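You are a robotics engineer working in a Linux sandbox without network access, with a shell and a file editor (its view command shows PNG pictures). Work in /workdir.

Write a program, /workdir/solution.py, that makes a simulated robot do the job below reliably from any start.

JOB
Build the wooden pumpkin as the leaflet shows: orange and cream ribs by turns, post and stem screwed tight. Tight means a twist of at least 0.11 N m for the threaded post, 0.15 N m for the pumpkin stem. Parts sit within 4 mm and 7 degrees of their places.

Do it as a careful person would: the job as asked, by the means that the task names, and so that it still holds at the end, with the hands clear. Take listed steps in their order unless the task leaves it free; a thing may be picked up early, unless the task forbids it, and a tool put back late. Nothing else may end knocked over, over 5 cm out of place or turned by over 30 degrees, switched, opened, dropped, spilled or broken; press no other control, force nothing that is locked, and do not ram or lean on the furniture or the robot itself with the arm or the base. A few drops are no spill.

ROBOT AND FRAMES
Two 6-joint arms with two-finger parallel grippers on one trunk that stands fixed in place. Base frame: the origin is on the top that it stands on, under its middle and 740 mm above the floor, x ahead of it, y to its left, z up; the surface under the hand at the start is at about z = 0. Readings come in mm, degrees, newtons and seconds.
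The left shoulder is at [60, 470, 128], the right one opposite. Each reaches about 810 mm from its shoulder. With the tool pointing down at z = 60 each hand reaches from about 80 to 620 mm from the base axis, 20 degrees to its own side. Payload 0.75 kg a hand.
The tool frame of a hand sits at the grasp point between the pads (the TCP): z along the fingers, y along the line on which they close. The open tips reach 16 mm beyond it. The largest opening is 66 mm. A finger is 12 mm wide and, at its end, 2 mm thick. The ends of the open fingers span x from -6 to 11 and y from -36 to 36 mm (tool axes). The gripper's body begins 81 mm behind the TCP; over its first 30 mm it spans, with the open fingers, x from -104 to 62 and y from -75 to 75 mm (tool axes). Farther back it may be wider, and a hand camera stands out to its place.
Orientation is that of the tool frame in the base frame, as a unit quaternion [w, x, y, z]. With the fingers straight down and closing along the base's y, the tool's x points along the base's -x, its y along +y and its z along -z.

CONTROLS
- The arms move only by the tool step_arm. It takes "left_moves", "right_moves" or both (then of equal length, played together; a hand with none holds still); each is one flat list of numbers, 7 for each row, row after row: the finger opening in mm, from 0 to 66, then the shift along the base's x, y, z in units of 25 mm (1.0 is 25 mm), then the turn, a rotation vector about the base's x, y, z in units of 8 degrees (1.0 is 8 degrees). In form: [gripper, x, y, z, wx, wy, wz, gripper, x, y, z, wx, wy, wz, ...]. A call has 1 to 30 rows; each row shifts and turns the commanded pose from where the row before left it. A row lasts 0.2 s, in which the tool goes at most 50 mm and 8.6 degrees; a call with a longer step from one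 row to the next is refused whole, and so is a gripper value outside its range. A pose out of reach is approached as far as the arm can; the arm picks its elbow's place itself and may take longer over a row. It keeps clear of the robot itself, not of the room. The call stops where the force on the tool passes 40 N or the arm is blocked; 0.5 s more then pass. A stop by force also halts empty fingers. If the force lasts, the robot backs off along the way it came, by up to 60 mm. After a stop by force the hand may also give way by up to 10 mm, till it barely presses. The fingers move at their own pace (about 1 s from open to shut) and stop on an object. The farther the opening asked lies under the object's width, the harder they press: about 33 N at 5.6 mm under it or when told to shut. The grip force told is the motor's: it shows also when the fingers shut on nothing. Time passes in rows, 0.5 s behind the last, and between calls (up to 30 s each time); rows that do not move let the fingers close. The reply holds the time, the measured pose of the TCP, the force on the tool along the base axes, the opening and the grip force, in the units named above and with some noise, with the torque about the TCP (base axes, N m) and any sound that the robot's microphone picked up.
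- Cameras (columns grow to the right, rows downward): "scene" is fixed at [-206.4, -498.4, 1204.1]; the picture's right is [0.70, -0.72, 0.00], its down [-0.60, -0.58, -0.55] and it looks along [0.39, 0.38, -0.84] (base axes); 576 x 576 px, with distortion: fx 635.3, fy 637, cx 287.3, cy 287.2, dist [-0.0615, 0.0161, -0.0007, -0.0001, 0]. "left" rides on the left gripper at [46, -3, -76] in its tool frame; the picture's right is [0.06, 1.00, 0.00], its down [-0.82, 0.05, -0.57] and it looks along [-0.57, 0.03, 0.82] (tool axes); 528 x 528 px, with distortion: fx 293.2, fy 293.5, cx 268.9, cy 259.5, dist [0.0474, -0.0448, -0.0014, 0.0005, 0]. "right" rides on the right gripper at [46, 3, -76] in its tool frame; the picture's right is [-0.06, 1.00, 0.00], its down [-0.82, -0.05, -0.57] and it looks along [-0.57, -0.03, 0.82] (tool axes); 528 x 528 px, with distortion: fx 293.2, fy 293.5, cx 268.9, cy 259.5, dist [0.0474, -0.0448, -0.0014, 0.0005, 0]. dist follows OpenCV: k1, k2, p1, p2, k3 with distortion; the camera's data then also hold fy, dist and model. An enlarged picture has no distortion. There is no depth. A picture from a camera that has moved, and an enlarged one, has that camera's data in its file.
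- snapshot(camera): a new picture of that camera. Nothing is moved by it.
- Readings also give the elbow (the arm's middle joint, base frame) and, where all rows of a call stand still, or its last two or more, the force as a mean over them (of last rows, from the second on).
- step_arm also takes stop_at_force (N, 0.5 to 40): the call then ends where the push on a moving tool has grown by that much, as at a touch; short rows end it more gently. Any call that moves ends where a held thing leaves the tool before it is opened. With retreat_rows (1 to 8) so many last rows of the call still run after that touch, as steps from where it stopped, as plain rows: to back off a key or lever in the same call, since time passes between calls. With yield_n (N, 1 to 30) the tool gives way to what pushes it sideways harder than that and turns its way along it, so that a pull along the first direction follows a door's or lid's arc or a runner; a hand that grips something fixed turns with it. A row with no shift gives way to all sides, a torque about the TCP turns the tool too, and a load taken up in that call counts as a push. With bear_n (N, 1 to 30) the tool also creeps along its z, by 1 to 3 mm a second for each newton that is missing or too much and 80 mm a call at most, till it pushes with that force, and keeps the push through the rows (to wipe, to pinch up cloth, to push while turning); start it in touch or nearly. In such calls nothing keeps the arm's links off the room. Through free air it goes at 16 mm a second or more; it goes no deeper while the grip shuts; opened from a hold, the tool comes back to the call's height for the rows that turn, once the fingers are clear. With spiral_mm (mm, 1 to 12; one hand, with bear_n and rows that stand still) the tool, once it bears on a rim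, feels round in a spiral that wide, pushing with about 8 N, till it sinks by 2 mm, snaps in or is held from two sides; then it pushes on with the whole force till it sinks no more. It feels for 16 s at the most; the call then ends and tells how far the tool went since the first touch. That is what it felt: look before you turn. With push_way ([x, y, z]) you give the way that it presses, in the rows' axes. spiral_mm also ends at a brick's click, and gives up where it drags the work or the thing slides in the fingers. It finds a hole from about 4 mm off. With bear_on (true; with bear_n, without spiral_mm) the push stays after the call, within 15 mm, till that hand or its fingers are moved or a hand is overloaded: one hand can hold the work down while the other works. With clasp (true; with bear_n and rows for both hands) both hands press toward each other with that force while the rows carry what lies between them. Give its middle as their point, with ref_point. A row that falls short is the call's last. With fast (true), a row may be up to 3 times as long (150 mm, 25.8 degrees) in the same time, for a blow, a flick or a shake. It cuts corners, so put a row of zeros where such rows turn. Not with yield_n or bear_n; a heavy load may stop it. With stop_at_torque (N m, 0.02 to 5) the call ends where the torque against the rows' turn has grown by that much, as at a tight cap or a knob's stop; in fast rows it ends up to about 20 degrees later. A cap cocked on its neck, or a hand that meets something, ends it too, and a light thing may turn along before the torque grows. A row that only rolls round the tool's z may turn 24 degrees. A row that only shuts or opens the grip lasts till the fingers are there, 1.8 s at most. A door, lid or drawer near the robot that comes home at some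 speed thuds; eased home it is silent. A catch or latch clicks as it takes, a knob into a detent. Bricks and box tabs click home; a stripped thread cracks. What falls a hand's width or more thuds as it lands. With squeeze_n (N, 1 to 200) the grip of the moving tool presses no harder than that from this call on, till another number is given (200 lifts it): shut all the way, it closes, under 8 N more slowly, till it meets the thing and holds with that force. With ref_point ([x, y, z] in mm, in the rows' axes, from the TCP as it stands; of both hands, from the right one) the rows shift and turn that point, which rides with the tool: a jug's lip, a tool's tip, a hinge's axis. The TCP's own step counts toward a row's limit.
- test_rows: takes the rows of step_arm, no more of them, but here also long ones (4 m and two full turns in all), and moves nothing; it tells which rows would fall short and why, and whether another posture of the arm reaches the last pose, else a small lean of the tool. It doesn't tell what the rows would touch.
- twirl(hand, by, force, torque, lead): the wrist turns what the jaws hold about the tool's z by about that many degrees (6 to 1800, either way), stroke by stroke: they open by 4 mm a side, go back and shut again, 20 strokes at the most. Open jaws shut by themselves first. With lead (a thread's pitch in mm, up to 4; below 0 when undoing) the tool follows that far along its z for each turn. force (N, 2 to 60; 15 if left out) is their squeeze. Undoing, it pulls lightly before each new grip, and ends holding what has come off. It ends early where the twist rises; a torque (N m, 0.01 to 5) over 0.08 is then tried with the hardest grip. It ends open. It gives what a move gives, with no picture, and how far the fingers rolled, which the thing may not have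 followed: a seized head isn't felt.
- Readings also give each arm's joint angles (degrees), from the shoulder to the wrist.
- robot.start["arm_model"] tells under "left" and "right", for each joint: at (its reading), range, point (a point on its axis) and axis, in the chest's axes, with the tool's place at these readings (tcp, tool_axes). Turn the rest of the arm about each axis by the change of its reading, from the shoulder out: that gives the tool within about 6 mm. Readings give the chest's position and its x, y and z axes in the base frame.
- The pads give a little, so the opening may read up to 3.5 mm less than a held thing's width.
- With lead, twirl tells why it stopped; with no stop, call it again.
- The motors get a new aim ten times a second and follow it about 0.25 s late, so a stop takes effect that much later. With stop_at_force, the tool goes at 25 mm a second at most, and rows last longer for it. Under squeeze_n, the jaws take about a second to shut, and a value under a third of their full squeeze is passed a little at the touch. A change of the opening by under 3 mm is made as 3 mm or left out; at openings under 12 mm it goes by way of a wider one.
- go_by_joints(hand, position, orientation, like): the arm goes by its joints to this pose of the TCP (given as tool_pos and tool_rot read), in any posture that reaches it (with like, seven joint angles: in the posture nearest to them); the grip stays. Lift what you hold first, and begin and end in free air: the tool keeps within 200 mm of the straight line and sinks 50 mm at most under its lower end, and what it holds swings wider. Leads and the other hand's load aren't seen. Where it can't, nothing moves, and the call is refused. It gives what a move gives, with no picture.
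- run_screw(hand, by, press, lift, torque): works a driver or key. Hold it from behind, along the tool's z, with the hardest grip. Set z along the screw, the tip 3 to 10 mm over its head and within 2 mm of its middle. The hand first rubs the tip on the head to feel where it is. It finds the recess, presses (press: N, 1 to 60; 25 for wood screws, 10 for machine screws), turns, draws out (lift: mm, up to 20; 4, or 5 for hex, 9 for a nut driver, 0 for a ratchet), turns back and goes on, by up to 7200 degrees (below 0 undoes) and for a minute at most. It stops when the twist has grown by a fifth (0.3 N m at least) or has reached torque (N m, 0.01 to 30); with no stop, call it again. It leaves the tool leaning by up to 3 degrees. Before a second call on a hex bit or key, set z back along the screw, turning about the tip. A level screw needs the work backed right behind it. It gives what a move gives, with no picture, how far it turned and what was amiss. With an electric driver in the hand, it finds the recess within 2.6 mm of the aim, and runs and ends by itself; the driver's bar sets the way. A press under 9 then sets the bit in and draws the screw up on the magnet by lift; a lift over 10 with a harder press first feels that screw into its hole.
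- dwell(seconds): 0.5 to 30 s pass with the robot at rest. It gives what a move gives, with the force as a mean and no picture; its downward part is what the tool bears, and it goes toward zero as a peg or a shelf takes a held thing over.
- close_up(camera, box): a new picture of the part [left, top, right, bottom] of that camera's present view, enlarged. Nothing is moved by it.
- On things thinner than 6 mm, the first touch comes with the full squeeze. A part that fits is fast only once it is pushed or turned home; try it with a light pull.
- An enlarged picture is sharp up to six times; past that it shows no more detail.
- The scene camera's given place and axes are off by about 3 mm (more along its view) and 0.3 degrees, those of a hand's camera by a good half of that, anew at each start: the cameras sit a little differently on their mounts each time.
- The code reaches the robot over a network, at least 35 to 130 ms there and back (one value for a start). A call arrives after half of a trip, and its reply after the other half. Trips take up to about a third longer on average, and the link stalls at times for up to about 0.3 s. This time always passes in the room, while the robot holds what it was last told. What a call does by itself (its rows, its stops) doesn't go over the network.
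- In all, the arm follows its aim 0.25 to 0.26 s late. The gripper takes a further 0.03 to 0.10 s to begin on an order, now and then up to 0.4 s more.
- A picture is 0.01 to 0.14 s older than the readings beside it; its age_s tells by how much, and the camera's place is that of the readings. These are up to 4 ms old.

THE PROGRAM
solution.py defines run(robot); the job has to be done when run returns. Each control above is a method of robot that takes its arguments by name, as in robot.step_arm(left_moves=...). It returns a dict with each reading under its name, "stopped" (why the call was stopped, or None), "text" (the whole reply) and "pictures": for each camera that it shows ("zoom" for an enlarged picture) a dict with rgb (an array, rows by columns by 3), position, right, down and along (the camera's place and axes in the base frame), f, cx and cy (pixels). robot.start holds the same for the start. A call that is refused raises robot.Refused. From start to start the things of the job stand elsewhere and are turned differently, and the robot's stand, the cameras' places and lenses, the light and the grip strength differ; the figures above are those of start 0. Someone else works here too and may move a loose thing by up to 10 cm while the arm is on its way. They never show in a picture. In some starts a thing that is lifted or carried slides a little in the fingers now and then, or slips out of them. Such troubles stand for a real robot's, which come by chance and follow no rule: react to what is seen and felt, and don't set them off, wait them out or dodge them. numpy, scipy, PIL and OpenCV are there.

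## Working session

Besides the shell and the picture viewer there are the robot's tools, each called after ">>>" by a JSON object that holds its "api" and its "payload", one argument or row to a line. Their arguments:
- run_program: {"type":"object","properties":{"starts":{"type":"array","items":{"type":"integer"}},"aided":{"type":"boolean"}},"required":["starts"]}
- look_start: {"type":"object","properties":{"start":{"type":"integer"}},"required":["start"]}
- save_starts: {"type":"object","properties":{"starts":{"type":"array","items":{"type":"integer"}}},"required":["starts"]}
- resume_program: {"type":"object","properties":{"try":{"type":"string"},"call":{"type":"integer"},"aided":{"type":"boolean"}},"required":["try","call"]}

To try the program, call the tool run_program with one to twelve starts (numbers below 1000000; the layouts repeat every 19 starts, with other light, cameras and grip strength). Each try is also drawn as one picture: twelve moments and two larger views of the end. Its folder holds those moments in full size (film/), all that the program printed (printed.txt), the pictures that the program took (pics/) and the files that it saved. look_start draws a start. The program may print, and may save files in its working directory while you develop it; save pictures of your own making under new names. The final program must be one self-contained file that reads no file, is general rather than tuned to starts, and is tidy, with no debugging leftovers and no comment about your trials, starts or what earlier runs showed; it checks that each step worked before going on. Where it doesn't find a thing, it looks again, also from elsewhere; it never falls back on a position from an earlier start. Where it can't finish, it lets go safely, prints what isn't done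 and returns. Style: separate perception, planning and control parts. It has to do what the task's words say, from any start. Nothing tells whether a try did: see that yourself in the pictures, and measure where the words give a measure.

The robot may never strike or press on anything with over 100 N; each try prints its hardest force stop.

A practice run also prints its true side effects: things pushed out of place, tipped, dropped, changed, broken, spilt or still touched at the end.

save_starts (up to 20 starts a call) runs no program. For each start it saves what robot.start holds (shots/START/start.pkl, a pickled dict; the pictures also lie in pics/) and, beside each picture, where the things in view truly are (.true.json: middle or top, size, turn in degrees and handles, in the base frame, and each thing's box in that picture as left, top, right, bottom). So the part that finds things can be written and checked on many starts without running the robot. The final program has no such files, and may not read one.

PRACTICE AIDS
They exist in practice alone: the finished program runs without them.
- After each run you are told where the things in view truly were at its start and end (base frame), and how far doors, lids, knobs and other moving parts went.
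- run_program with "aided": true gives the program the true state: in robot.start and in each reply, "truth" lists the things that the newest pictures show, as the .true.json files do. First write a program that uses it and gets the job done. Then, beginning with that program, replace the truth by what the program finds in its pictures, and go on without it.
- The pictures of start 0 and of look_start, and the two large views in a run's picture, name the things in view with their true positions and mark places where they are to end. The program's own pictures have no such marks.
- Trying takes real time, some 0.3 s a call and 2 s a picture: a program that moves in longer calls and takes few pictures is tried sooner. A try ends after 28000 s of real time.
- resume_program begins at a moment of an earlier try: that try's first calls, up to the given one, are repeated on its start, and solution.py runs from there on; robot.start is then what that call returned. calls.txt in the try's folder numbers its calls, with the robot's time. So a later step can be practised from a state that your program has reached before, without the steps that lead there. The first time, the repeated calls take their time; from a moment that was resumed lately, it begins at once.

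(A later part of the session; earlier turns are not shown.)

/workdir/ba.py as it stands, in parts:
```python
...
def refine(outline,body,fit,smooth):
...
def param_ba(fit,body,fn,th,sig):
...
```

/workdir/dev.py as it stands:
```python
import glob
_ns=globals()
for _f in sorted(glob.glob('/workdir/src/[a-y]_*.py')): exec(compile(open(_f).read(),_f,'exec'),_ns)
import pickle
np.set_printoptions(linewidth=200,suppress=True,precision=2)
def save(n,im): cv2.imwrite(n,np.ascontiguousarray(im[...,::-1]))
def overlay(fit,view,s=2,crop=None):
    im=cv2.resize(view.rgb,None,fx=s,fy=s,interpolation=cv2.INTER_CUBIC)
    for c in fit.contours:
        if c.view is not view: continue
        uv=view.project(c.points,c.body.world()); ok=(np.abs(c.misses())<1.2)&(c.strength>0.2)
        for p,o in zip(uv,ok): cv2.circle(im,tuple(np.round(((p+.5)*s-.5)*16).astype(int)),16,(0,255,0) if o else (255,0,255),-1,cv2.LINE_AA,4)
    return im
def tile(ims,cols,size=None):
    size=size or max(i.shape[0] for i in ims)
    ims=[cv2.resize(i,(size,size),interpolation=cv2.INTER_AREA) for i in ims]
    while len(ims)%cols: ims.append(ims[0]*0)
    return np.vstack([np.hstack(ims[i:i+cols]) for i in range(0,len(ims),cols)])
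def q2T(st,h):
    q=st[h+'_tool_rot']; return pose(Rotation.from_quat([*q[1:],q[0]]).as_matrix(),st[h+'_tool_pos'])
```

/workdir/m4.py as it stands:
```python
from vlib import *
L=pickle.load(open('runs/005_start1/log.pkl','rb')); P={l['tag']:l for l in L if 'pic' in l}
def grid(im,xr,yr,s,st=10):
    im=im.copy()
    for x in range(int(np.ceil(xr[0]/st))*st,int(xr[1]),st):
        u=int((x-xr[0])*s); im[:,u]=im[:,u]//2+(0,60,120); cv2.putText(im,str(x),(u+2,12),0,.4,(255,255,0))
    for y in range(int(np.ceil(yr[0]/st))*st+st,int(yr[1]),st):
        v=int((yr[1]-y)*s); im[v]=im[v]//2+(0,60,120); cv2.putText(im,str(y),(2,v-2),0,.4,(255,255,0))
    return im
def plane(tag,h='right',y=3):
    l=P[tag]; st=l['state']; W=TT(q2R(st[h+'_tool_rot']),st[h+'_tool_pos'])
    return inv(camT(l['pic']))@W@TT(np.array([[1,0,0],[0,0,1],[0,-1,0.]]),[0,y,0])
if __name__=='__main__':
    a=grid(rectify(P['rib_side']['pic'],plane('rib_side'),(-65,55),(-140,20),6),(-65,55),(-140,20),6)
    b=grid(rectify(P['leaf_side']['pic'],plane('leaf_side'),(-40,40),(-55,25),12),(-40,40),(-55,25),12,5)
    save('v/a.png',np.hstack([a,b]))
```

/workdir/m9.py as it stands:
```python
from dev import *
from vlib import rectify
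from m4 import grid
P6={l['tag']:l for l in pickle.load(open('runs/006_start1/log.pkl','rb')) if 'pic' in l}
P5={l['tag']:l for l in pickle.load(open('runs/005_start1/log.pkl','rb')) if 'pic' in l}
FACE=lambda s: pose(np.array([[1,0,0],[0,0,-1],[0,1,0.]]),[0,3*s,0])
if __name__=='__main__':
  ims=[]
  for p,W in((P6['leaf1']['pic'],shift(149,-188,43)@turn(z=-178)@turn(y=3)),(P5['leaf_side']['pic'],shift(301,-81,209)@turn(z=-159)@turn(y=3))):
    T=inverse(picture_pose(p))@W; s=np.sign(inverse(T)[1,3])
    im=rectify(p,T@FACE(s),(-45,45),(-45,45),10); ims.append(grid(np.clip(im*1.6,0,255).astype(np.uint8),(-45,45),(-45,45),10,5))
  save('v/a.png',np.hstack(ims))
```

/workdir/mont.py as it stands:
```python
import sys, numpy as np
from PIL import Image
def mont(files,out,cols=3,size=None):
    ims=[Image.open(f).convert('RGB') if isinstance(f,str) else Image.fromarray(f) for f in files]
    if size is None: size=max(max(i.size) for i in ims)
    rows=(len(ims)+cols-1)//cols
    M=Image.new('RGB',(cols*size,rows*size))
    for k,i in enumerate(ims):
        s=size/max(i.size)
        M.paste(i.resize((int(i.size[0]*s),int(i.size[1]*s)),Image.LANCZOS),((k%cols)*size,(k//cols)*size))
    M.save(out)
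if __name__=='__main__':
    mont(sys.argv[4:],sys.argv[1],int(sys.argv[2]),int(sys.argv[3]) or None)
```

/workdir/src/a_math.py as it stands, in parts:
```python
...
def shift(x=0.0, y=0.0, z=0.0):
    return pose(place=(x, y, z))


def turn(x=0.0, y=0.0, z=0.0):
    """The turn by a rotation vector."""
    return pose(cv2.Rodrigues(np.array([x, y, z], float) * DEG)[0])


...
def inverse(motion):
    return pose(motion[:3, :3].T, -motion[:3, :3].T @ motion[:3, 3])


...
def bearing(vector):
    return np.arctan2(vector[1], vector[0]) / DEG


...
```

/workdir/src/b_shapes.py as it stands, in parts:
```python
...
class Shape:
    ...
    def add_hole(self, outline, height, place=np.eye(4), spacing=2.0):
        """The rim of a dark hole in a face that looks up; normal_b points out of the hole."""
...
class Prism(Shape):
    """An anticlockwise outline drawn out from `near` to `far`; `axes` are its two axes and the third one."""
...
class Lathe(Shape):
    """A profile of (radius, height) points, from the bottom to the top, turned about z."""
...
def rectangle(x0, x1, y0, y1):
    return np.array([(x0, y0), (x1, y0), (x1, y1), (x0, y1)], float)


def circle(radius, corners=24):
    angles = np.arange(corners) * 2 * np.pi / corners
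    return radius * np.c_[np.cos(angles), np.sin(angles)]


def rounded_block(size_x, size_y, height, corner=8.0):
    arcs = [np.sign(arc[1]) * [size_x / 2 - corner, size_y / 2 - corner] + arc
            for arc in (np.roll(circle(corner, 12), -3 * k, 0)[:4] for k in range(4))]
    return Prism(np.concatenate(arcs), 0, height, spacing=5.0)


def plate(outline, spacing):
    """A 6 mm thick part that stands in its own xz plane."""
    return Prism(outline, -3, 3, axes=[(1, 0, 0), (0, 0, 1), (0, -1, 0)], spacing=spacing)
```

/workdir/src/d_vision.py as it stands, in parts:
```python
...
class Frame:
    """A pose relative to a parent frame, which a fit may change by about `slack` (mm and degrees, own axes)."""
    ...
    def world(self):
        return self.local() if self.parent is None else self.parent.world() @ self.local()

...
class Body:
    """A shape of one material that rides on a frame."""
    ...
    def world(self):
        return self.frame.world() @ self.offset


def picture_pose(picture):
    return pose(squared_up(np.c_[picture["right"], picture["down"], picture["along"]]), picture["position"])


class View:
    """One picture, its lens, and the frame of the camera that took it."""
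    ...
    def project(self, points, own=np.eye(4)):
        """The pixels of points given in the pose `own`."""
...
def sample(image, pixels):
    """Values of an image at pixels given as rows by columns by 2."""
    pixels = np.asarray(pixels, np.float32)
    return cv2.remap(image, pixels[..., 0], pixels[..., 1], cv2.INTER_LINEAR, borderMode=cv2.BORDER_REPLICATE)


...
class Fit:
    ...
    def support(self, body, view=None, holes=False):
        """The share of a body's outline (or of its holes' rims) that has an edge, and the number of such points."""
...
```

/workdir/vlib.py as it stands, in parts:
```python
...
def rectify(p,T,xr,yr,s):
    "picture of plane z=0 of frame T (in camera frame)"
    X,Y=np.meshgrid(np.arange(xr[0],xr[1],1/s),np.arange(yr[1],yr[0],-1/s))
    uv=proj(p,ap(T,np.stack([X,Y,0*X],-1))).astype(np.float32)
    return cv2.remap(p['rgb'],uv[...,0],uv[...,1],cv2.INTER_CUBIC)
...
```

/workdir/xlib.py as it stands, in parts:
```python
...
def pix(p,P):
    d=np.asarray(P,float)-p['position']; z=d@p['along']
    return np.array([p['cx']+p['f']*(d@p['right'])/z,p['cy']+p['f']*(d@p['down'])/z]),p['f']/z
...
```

View /workdir/v/a.png

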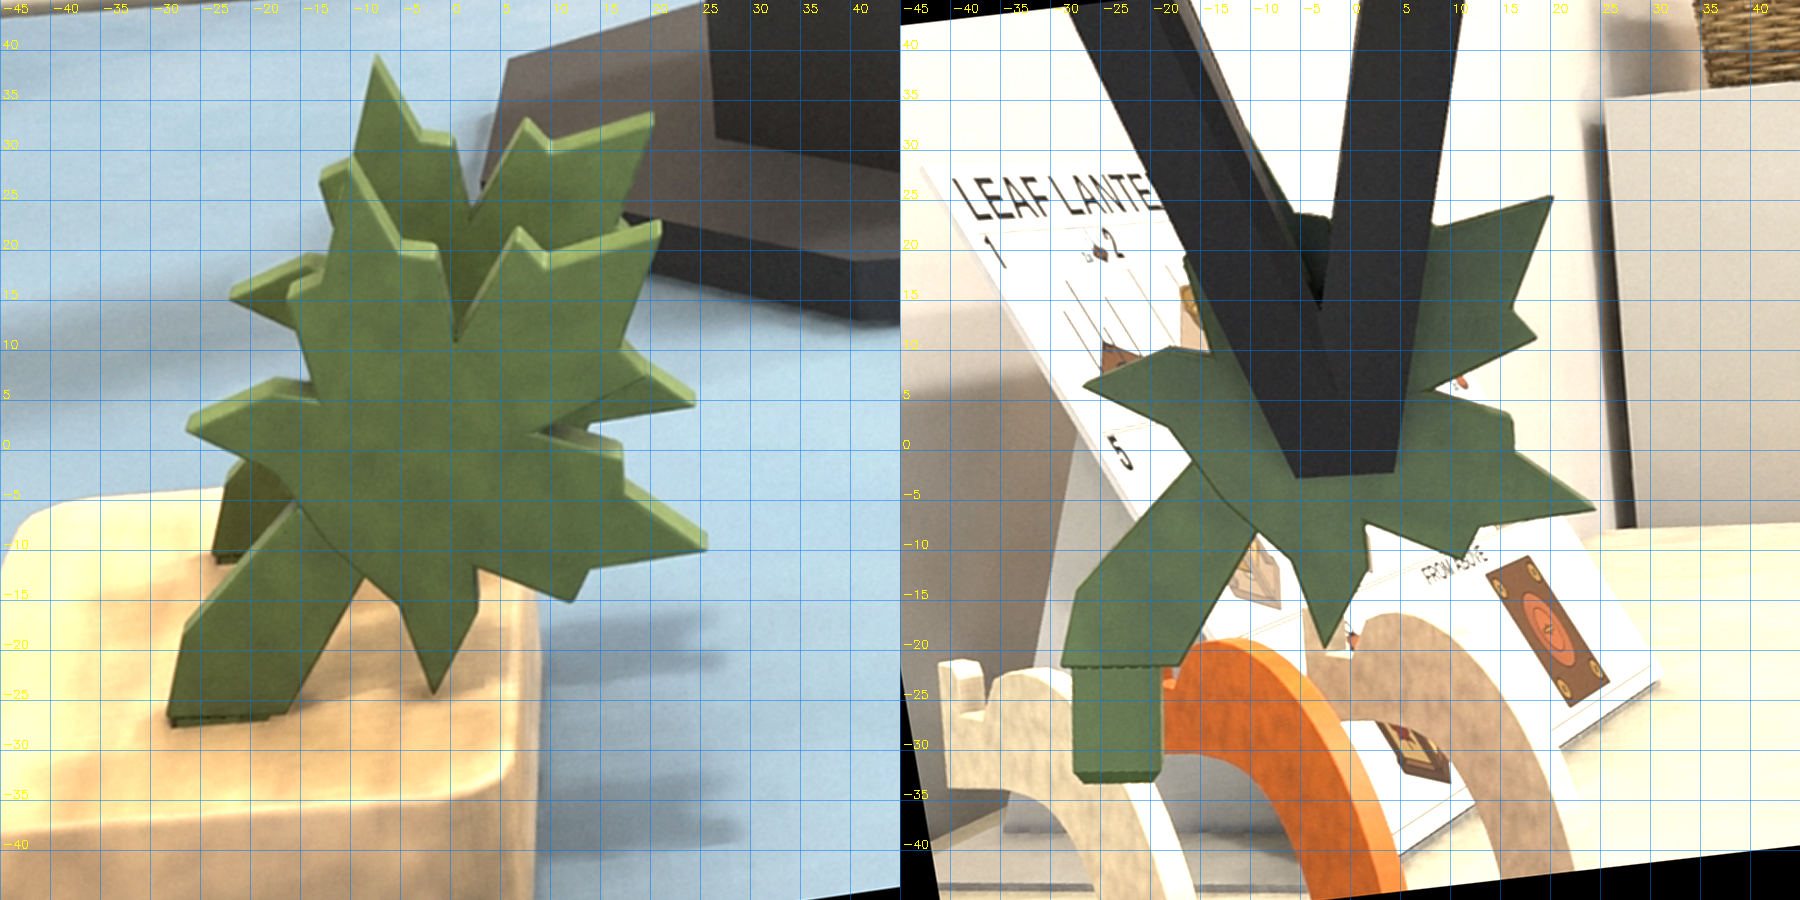

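```bash
cd /workdir; cat > m10.py <<'EOF'
from m9 import *
from ba import *
O=np.array([(-16.3,-26.2),(-8.5,-12.7),(-5,-15.7),(-1.6,-24.5),(2.8,-16.2),(2.6,-11.8),(12,-15.3),(13.8,-12),(25.7,-10),(17.4,-4.3),(17.2,-1),(8,1.8),(19.3,7.2),(17,10.2),(21,21.5),(9.5,18.2),(6.8,21),(0.5,10.7),(-1.6,19.2),(-5,19.4),(-10.3,28.5),(-13,16.8),(-16.2,15.3),(-13.2,4.6),(-17.4,5.8),(-26.5,1.8),(-17.8,-2),(-15,-5.8),(-26.6,-18.5),(-28.3,-26.6)])-(-22.8,-26.45)
O=O@turn(z=1.7)[:2,:2]; O=np.r_[O,[(-4.5,0),(-4.5,-11),(-3.5,-12),(3.5,-12),(4.5,-11),(4.5,0)]]
leaf=lambda W:Body(plate(O,1.),Frame(W,[3,1.,3,3,3,3]))
A=leaf(shift(149,-188,43)@turn(z=-178)@turn(y=3)@shift(-22.8,0,-22)); A2=Body(A.shape,Frame(shift(0,44,0),[2,.5,2,2,2,2],A.frame))
vs=[]
blk=Body(rounded_block(110,60,22),Frame(shift(173,-210,0)@turn(z=-88)))
for k,t in enumerate(('leaf0','leaf1','leaf2')):
    p=P6[t]['pic']; v=View(p,Frame(picture_pose(p),[4,4,1.,1,1,1])); vs.append(v)
    best=None
    for dx in np.arange(-1,1.1,.25):
        for dy in np.arange(-1,1.1,.25):
            v.frame.change=np.array([0,0,0,dx,dy,0]); pix=v.project(A.shape.skin,A.world()); g=(v.features[...,1]<-.1)&(v.features[...,2]<-.3)
            s=sample(g.astype(np.float32),pix[None]).mean()+sample(g.astype(np.float32),v.project(A.shape.skin,A2.world())[None]).mean()
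            if best is None or s>best[0]: best=(s,v.frame.change)
    v.frame.change=best[1]; print(best)
H=leaf(shift(301,-81,209)@turn(z=-159)@turn(y=3)@shift(-23.3,0,-21.6)); p=P5['leaf_side']['pic']; vh=View(p,Frame(picture_pose(p)))
fin=Body(Prism([(17,18),(28,18),(36,70),(-8,70)],-12,12,axes=[(1, 0, 0), (0, 0, 1), (0, -1, 0)]),H.frame)
for it in range(5):
    A.shape=A2.shape=H.shape=plate(O,1.)
    f=Fit(vs,[A,A2],[blk],reaches=(14,10,8,6,4,3,2,2) if it==0 else (4,3,2)); 
    g=Fit([vh],[H],[fin],reaches=(10,8,6,4,3,2,2) if it==0 else (4,3,2)); print(f.support(A),f.support(A2),g.support(H),H.frame.change)
    O=refine(O,A,f,1.); H.shape=plate(O,1.); g=Fit([vh],[H],[fin],reaches=(4,3,2)); O=refine(O,H,g,1.)
print(O.round(1).tolist(),O.max(0)-O.min(0))
save('v/a.png',tile([overlay(f,v) for v in vs]+[overlay(g,vh)],2,700))
EOF
python m10.py;  python mont.py v/b.png 4 480 runs/005_start1/{stem_side,stem2,stem_own,post_side,post_low,post2,post_own,crown_side,crown2,crown3,crown_own,stud}.png
```

```text
(np.float32(1.5443532), array([ 0.  ,  0.  ,  0.  , -0.5 ,  0.25,  0.  ]))
(np.float32(1.6308894), array([ 0.  ,  0.  ,  0.  , -0.5 , -0.25,  0.  ]))
(np.float32(1.3459358), array([ 0.  ,  0.  ,  0.  , -0.25,  0.75,  0.  ]))
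(np.float64(0.7308970099667774), 660) (np.float64(0.7596491228070176), 433) (np.float64(0.9770642201834863), 213) [-0.51  3.69 -0.43  2.19 -1.06  0.09]
(np.float64(0.7863534675615212), 703) (np.float64(0.7906976744186046), 442) (np.float64(0.990909090909091), 218) [-0.47  3.37 -0.41  2.52 -1.17 -0.58]
(np.float64(0.7975253093363329), 709) (np.float64(0.8479427549194991), 474) (np.float64(1.0), 222) [-0.47  2.99 -0.35  3.12 -1.2  -0.94]
(np.float64(0.7932584269662921), 706) (np.float64(0.8300536672629696), 464) (np.float64(0.9955156950672646), 222) [-0.47  2.49 -0.28  3.56 -1.2  -0.96]
(np.float64(0.7780244173140954), 701) (np.float64(0.8339285714285715), 467) (np.float64(0.9954954954954955), 221) [-0.46  1.89 -0.22  3.83 -1.2  -1.06]
[[6.6, 0.0], [14.9, 13.6], [18.1, 10.5], [21.3, 1.4], [25.8, 9.6], [25.4, 14.3], [35.2, 10.2], [37.0, 13.6], [48.4, 15.0], [40.8, 20.4], [40.6, 24.2], [31.6, 27.1], [42.9, 32.3], [40.6, 35.4], [44.9, 46.3], [33.6, 43.3], [30.8, 46.4], [24.4, 36.4], [22.6, 44.6], [19.2, 45.2], [14.3, 54.2], [11.2, 42.5], [7.7, 41.1], [10.8, 30.8], [6.1, 31.8], [-2.2, 28.4], [6.1, 24.2], [8.6, 20.6], [-3.7, 7.4], [-5.4, -0.1], [-4.2, 0.3], [-4.3, -10.5], [-3.2, -11.7], [3.5, -11.7], [4.4, -10.7], [4.5, 0.1]] [53.77 65.89]
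```

View /workdir/v/a.png

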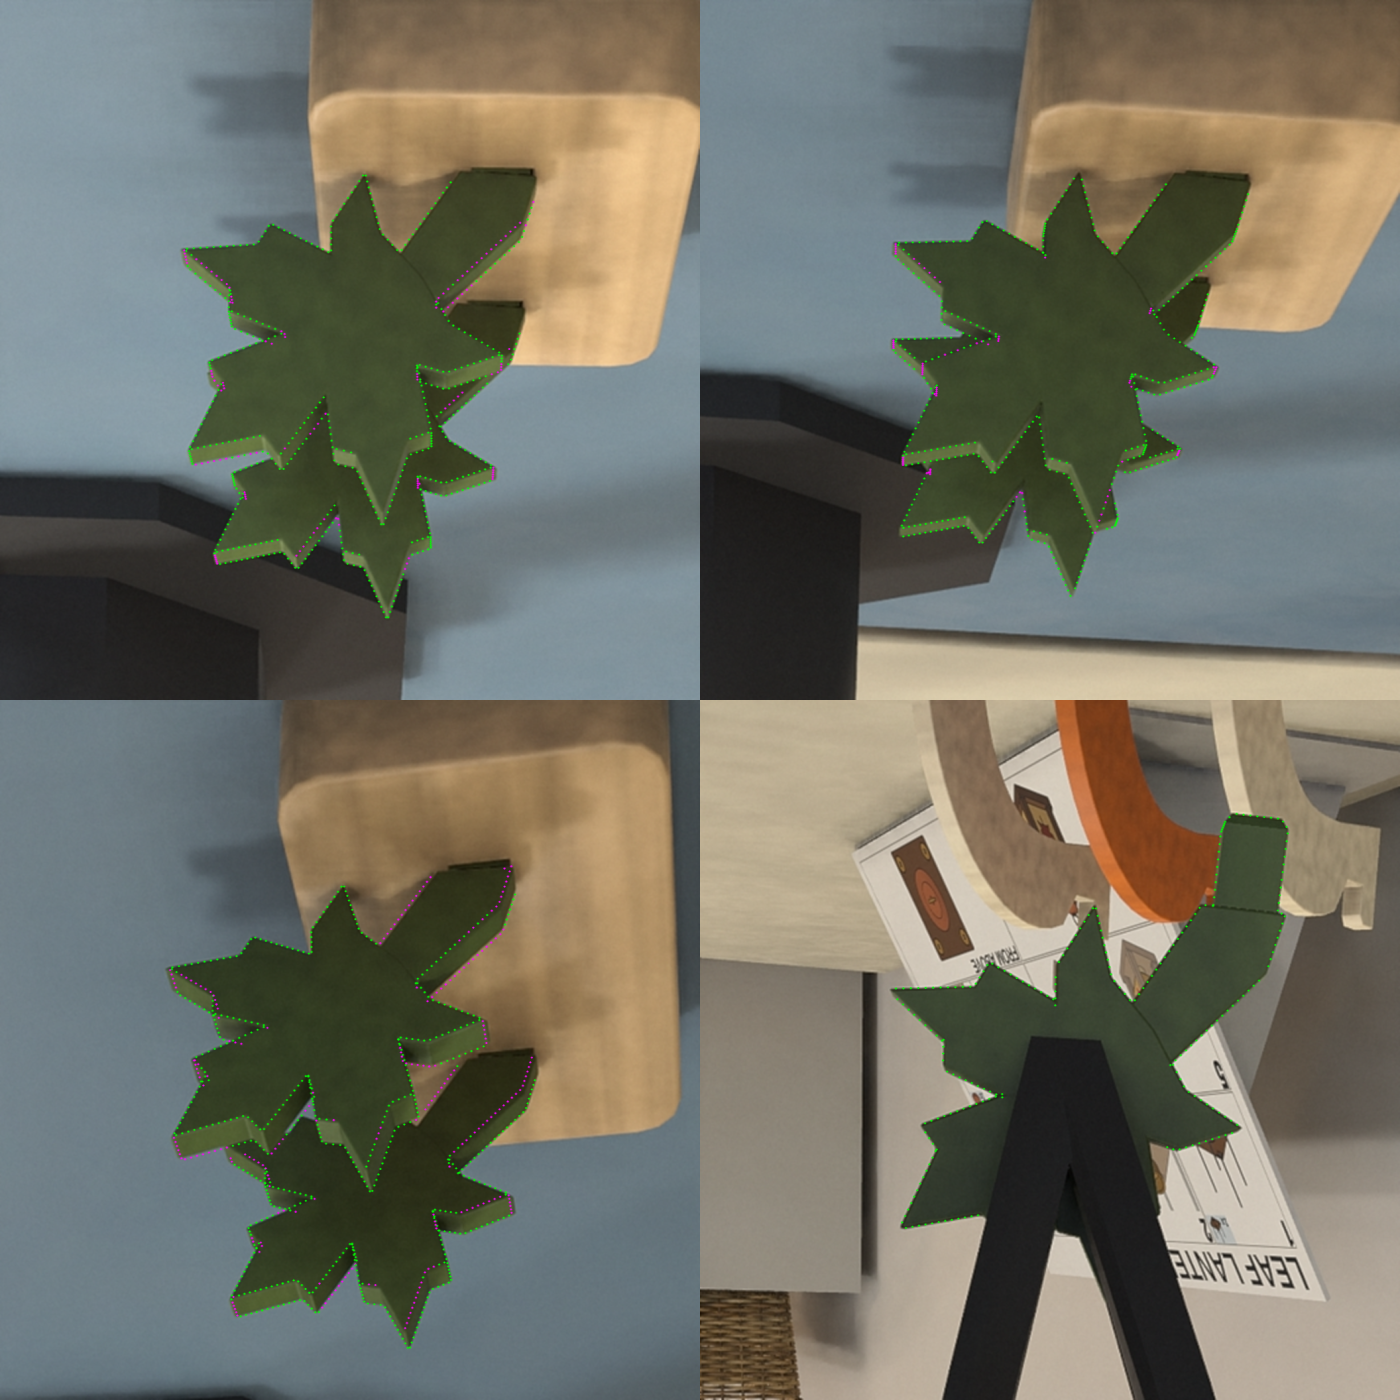

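View /workdir/v/b.png

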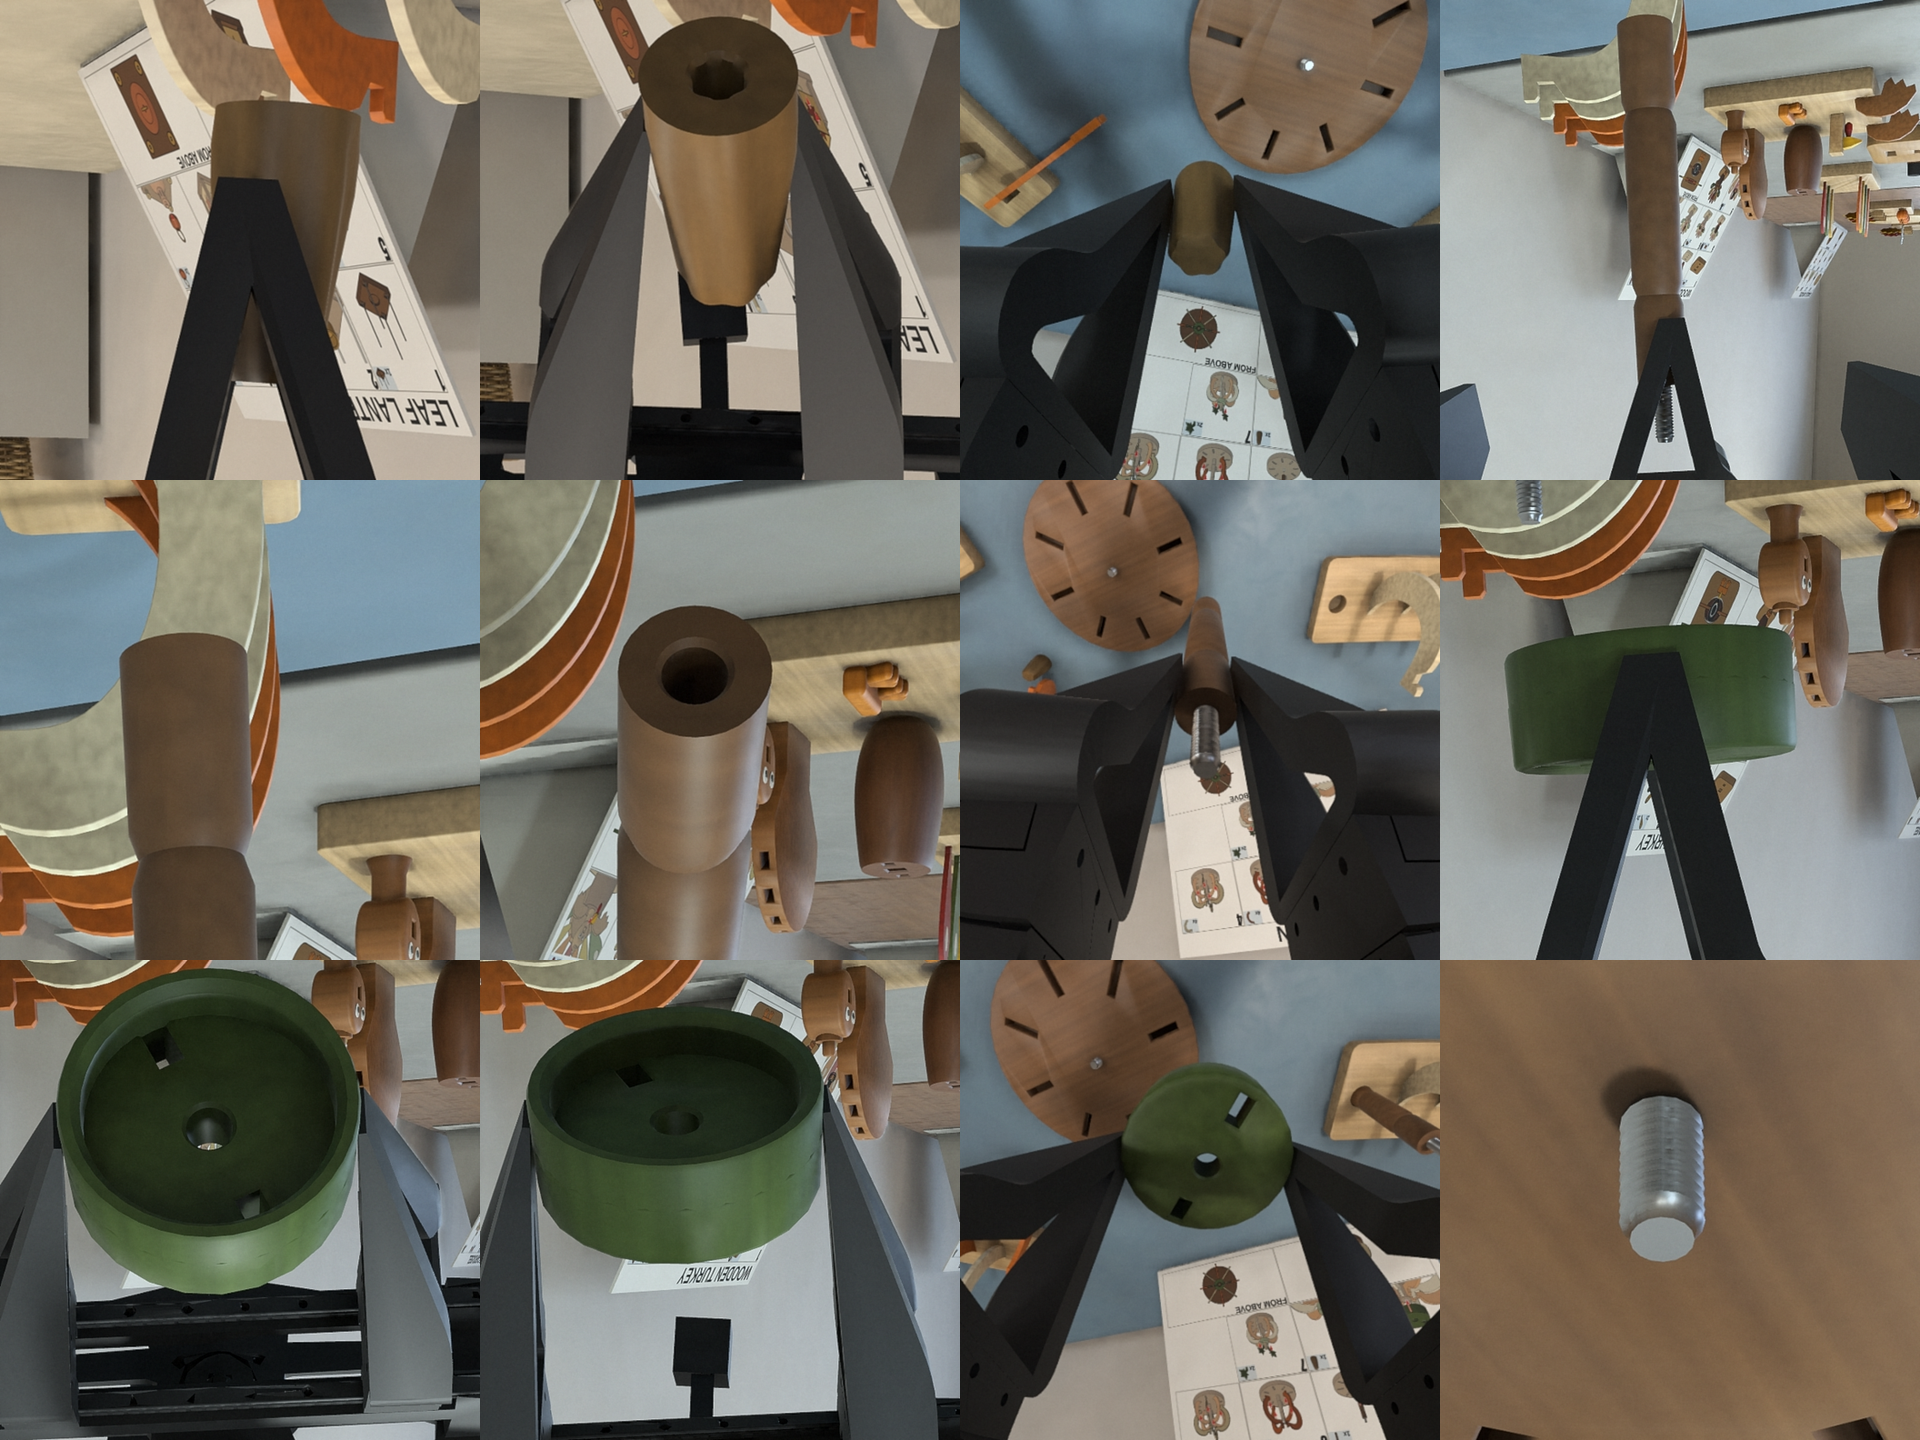

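```bash
cd /workdir; cat > m11.py <<'EOF'
from m9 import *
from ba import *
def truth(tag,name): return [t for t in P5[tag]['reply']['truth'] if name in t['name']][0]
ims=[]
# crown, own view
p=P5['crown_own']['pic']; t=truth('crown_own','crown'); print(t)
def fn(H,r,ln,w,hr):
    b=Lathe([(29,-H),(29,0)],spacing=1.5)
    for k in range(2): b.add_hole(rectangle(r-ln/2,r+ln/2,-w/2,w/2),0,turn(z=180*k),spacing=1)
    return b.add_hole(circle(hr),0)
th=[21,19,9.6,6.6,4.5]; v=View(p,Frame(picture_pose(p)))
for yaw in(t['yaw'],):
  c=Body(fn(*th),Frame(shift(*t['centre'])@turn(z=yaw)@shift(z=10.5),[3,3,3,4,4,9]))
  f=Fit([v],[c],reaches=(16,12,10,8,6,4,3,2)); print(f.support(c,holes=True),c.frame.change)
for it in range(5):
    c.shape=fn(*th); f=Fit([v],[c],reaches=(4,3,2)); th,s,rms=param_ba(f,c,fn,th,[.2,1,1,1,1]); print(th,s,rms)
ims.append(overlay(f,v,2)[100:700,230:830])
for tag,name,z0,xr,yr,s in(('post_side','post',-75,(-75,75),(-5,160),4),('stem_side','stem',-22,(-30,30),(-8,52),10),('crown_side','crown',-10.5,(-35,35),(-25,45),9)):
    p=P5[tag]['pic']; t=truth(tag,name); print(t); C=picture_pose(p); W=shift(*t['centre']); a=bearing(C[:3,3]-W[:3,3]); T=inverse(C)@W@turn(z=a+90)@shift(z=z0)@turn(x=90)
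    ims.append(grid(np.clip(rectify(p,T,xr,yr,s)*1.5,0,255).astype(np.uint8),xr,yr,s,10 if s<5 else 5))
save('v/a.png',tile(ims,2,660))
EOF
python m11.py
```

```text
{'name': 'green crown', 'centre': [278.0, 82.0, 225.0], 'size': [58.0, 58.0, 21.0], 'yaw': -46.0, 'tilt': 2, 'foot_top_z': [213.0, 237.0]}
(np.float64(0.44565217391304346), 41) [-1.    2.25 -7.39  0.94 -1.19  2.18]
[20.92 19.02  9.61  6.44  4.55] [0.2  0.53 0.91 0.52 0.12] 0.2557386346609477
[20.84 19.04  9.62  6.35  4.56] [0.2  0.51 0.9  0.43 0.12] 0.2552561938853695
[20.76 19.04  9.62  6.29  4.56] [0.2  0.51 0.9  0.39 0.12] 0.25261626222895306
[20.68 19.04  9.62  6.27  4.57] [0.2  0.51 0.9  0.36 0.12] 0.25196990952554554
[20.6  19.03  9.61  6.27  4.56] [0.2  0.51 0.9  0.36 0.12] 0.2493067534992235
{'name': 'threaded post', 'centre': [283.0, 80.0, 252.0], 'size': [20.0, 20.0, 150.0], 'yaw': 71.0, 'tilt': 2, 'foot_top_z': [177.0, 328.0]}
{'name': 'pumpkin stem', 'centre': [306.0, -83.0, 217.0], 'size': [25.0, 24.0, 44.0], 'yaw': 43.0, 'tilt': 2, 'foot_top_z': [194.0, 239.0]}
{'name': 'green crown', 'centre': [278.0, 82.0, 225.0], 'size': [58.0, 58.0, 21.0], 'yaw': -46.0, 'tilt': 2, 'foot_top_z': [213.0, 237.0]}
```

View /workdir/v/a.png

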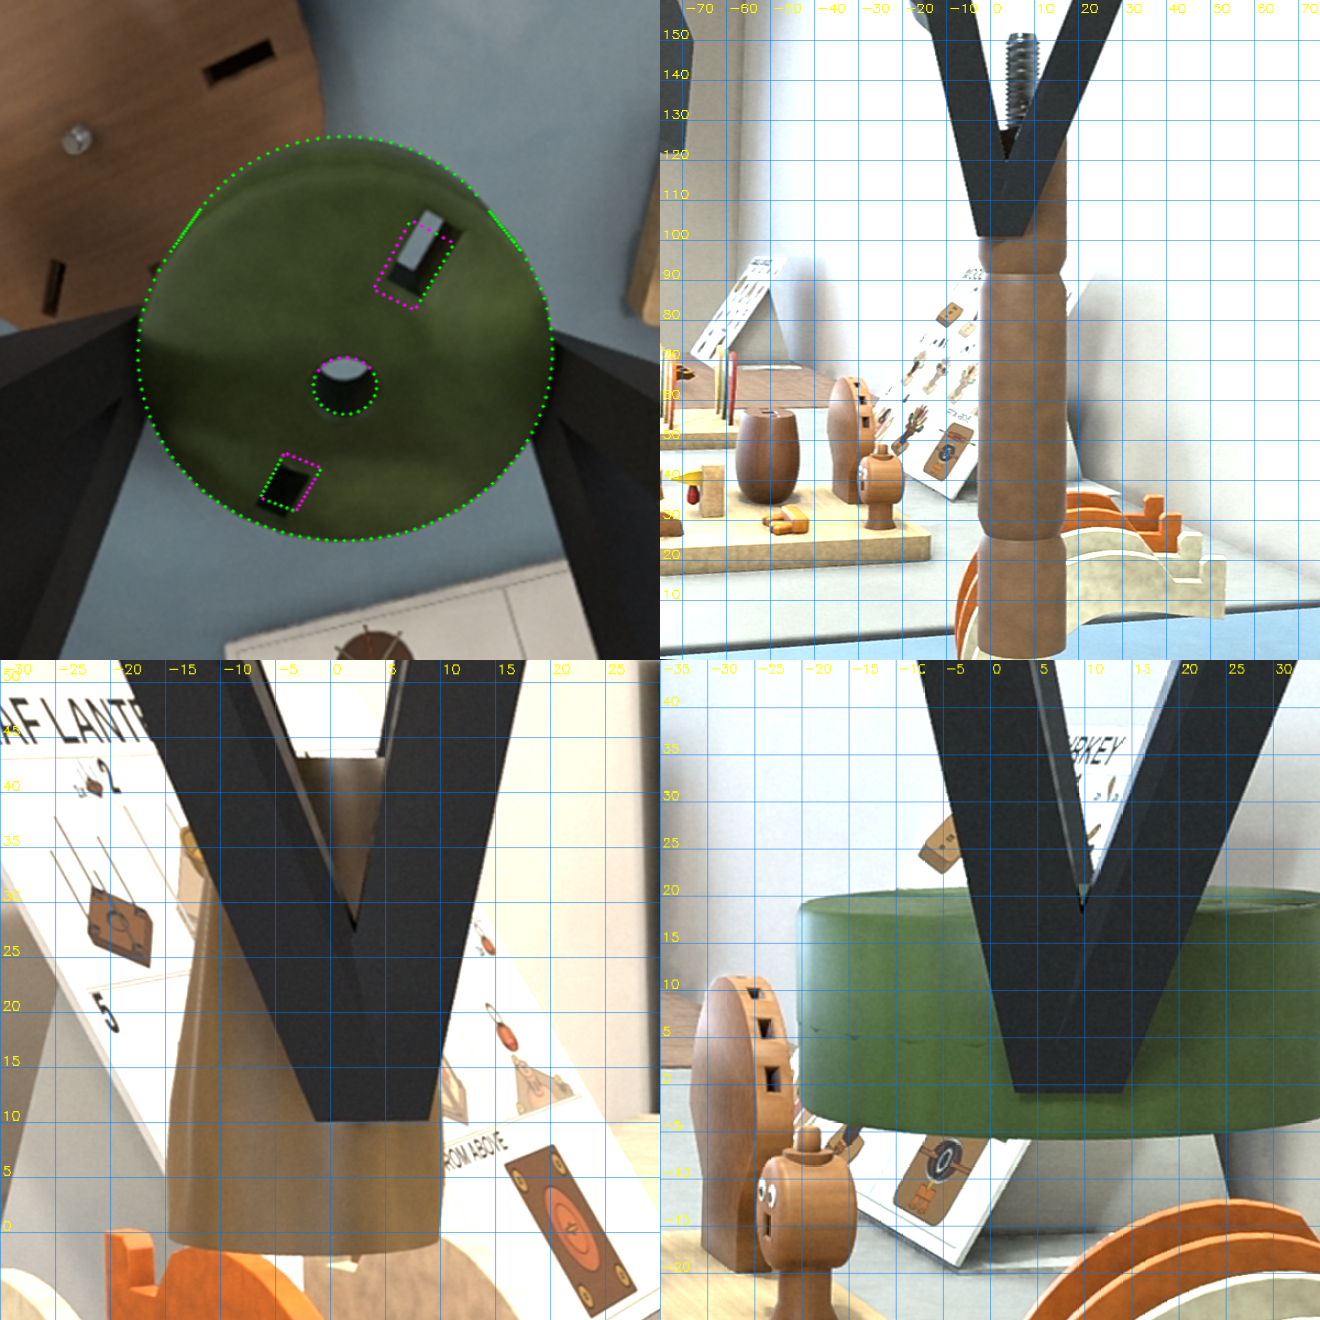

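```bash
cd /workdir; python - <<'EOF'
import pickle,numpy as np,json,glob
O=pickle.load(open('v/ribO.pkl','rb'))+[3,.85]
print([tuple(p) for p in O.round(1).tolist()])
L=np.array([[6.6, 0.0], [14.9, 13.6], [18.1, 10.5], [21.3, 1.4], [25.8, 9.6], [25.4, 14.3], [35.2, 10.2], [37.0, 13.6], [48.4, 15.0], [40.8, 20.4], [40.6, 24.2], [31.6, 27.1], [42.9, 32.3], [40.6, 35.4], [44.9, 46.3], [33.6, 43.3], [30.8, 46.4], [24.4, 36.4], [22.6, 44.6], [19.2, 45.2], [14.3, 54.2], [11.2, 42.5], [7.7, 41.1], [10.8, 30.8], [6.1, 31.8], [-2.2, 28.4], [6.1, 24.2], [8.6, 20.6], [-3.7, 7.4], [-5.4, -0.1]])-[.1,0]
print([tuple(p) for p in (L*1.018).round(1).tolist()])
for s in range(19):
    T={}
    for f in glob.glob(f'shots/{s}/pics/*.true.json'):
        for t in json.load(open(f))['things']: T[t['name']]=t
    c=np.array(T['round pumpkin base']['centre'][:2]); d=lambda n,y: round(np.hypot(*(np.array(T[n]['centre'][:2])-(60,y)))) if n in T else None
    print(s,c,'L',d('round pumpkin base',470),'R',d('round pumpkin base',-470),'post',d('threaded post',470),'crown',d('green crown',470),'stem',d('pumpkin stem',-470),'rack',d('short rib rack',-470),'leaf',d('wooden leaf',-470),T.get('leaf block',{}).get('size'),[(n,T[n]['centre'],T[n]['size'],T[n]['yaw']) for n in T if 'leaflet' in n])
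M=pickle.load(open('shots/1/start.pkl','rb'))['arm_model']; print(M['right'])
EOF
python mont.py v/a.png 2 700 runs/006_start1/rib0_full.png runs/005_start1/post_side_full.png
```

```text
[(12.8, -15.0), (13.7, -14.0), (13.8, 0.2), (22.1, 6.0), (29.1, 13.4), (34.6, 22.1), (38.7, 31.6), (41.4, 41.3), (42.7, 51.5), (42.9, 61.8), (41.9, 72.1), (39.7, 82.0), (36.1, 91.6), (31.3, 100.4), (25.0, 108.3), (17.9, 115.0), (9.5, 120.6), (0.0, 125.0), (-10.0, 127.5), (-20.3, 127.8), (-30.0, 124.4), (-36.6, 115.6), (-46.9, 115.9), (-46.9, 123.2), (-49.0, 125.8), (-55.9, 125.8), (-56.0, 100.4), (-45.5, 101.6), (-35.0, 102.8), (-25.2, 103.5), (-14.5, 103.0), (-4.5, 100.0), (3.8, 93.8), (10.1, 85.1), (14.3, 75.2), (16.4, 64.9), (16.6, 54.1), (15.3, 43.4), (12.4, 32.8), (7.9, 22.8), (2.1, 13.6), (-5.1, 5.9), (-14.0, -0.3), (-13.7, -14.6), (-13.1, -15.0)]
[(6.6, 0.0), (15.1, 13.8), (18.3, 10.7), (21.6, 1.4), (26.2, 9.8), (25.8, 14.6), (35.7, 10.4), (37.6, 13.8), (49.2, 15.3), (41.4, 20.8), (41.2, 24.6), (32.1, 27.6), (43.6, 32.9), (41.2, 36.0), (45.6, 47.1), (34.1, 44.1), (31.3, 47.2), (24.7, 37.1), (22.9, 45.4), (19.4, 46.0), (14.5, 55.2), (11.3, 43.3), (7.7, 41.8), (10.9, 31.4), (6.1, 32.4), (-2.3, 28.9), (6.1, 24.6), (8.7, 21.0), (-3.9, 7.5), (-5.6, -0.1)]
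0 [248.  -5.] L 511 R 502 post 485 crown 386 stem 343 rack 378 leaf 142 None []
1 [252. -18.] L 524 R 491 post 393 crown 336 stem 390 rack 399 leaf 255 None []
2 [260. -64.] L 570 R 453 post 336 crown 415 stem 365 rack 479 leaf 208 None []
3 [241. -21.] L 523 R 484 post 381 crown 381 stem 321 rack 345 leaf 201 None []
4 [226. -47.] L 543 R 454 post 360 crown 409 stem 298 rack 462 leaf 180 None []
5 [212. -77.] L 568 R 421 post 403 crown 373 stem 299 rack 488 leaf 220 None []
6 [229. -83.] L 578 R 422 post 438 crown 368 stem 316 rack None leaf 224 [90.0, 60.0, 22.0] []
7 [259. -73.] L 578 R 444 post 339 crown 360 stem 271 rack 453 leaf 221 [90.0, 60.0, 22.0] []
8 [234. -21.] L 521 R 482 post 401 crown 344 stem 337 rack 401 leaf 221 [90.0, 60.0, 22.0] []
9 [243. -28.] L 531 R 478 post 508 crown 397 stem 263 rack None leaf 226 [90.0, 60.0, 22.0] []
10 [249. -43.] L 547 R 467 post 457 crown 315 stem 387 rack None leaf 185 [90.0, 60.0, 22.0] []
11 [252.  -4.] L 511 R 504 post 428 crown 327 stem 366 rack None leaf 344 [90.0, 60.0, 22.0] []
12 [236. -41.] L 540 R 464 post 513 crown 412 stem 344 rack 396 leaf 204 None []
13 [215. -22.] L 516 R 474 post 438 crown 431 stem 480 rack 463 leaf 238 None []
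14 [191. -55.] L 541 R 435 post 335 crown 381 stem 301 rack 499 leaf 211 None []
15 [262. -48.] L 556 R 468 post 413 crown 373 stem 272 rack 488 leaf 174 [90.0, 60.0, 22.0] []
16 [278. -58.] L 571 R 466 post 425 crown 342 stem 327 rack 431 leaf 262 [90.0, 60.0, 22.0] []
17 [258.  -1.] L 511 R 509 post 436 crown 348 stem 408 rack 463 leaf 246 [90.0, 60.0, 22.0] []
18 [188.  44.] L 445 R 530 post 452 crown 244 stem 372 rack 378 leaf 213 None []
{'at': [0.04, -3.68, 0.0, 99.26, 0.0, 85.54, 0.18], 'range': [[-175.0, 175.0], [-104.0, 70.0], [0.0, 0.0], [2.0, 178.0], [-175.0, 175.0], [-105.0, 126.0], [-175.0, 175.0]], 'point': [[60.0, -470.0, -48.0], [60.0, -470.0, 0.0], [60.0, -470.0, 0.0], [100.2, -470.0, 303.2], [299.2, -469.8, 283.8], [398.8, -469.8, 274.0], [396.7, -469.8, 169.3]], 'axis': [[0.0, 0.0, 1.0], [-0.0007, 1.0, 0.0], [0.0, 0.0, 0.0], [-0.0007, 1.0, 0.0], [0.9952, 0.0007, -0.0974], [-0.0007, 1.0, 0.0001], [-0.0196, 0.0001, -0.9998]], 'slides': [False, False, False, False, False, False, False], 'tcp': [394.9, -469.8, 74.3], 'tool_axes': [[-0.9998, 0.0032, 0.0189], [0.0032, 1.0, 0.0], [-0.0189, 0.0001, -0.9998]]}
```

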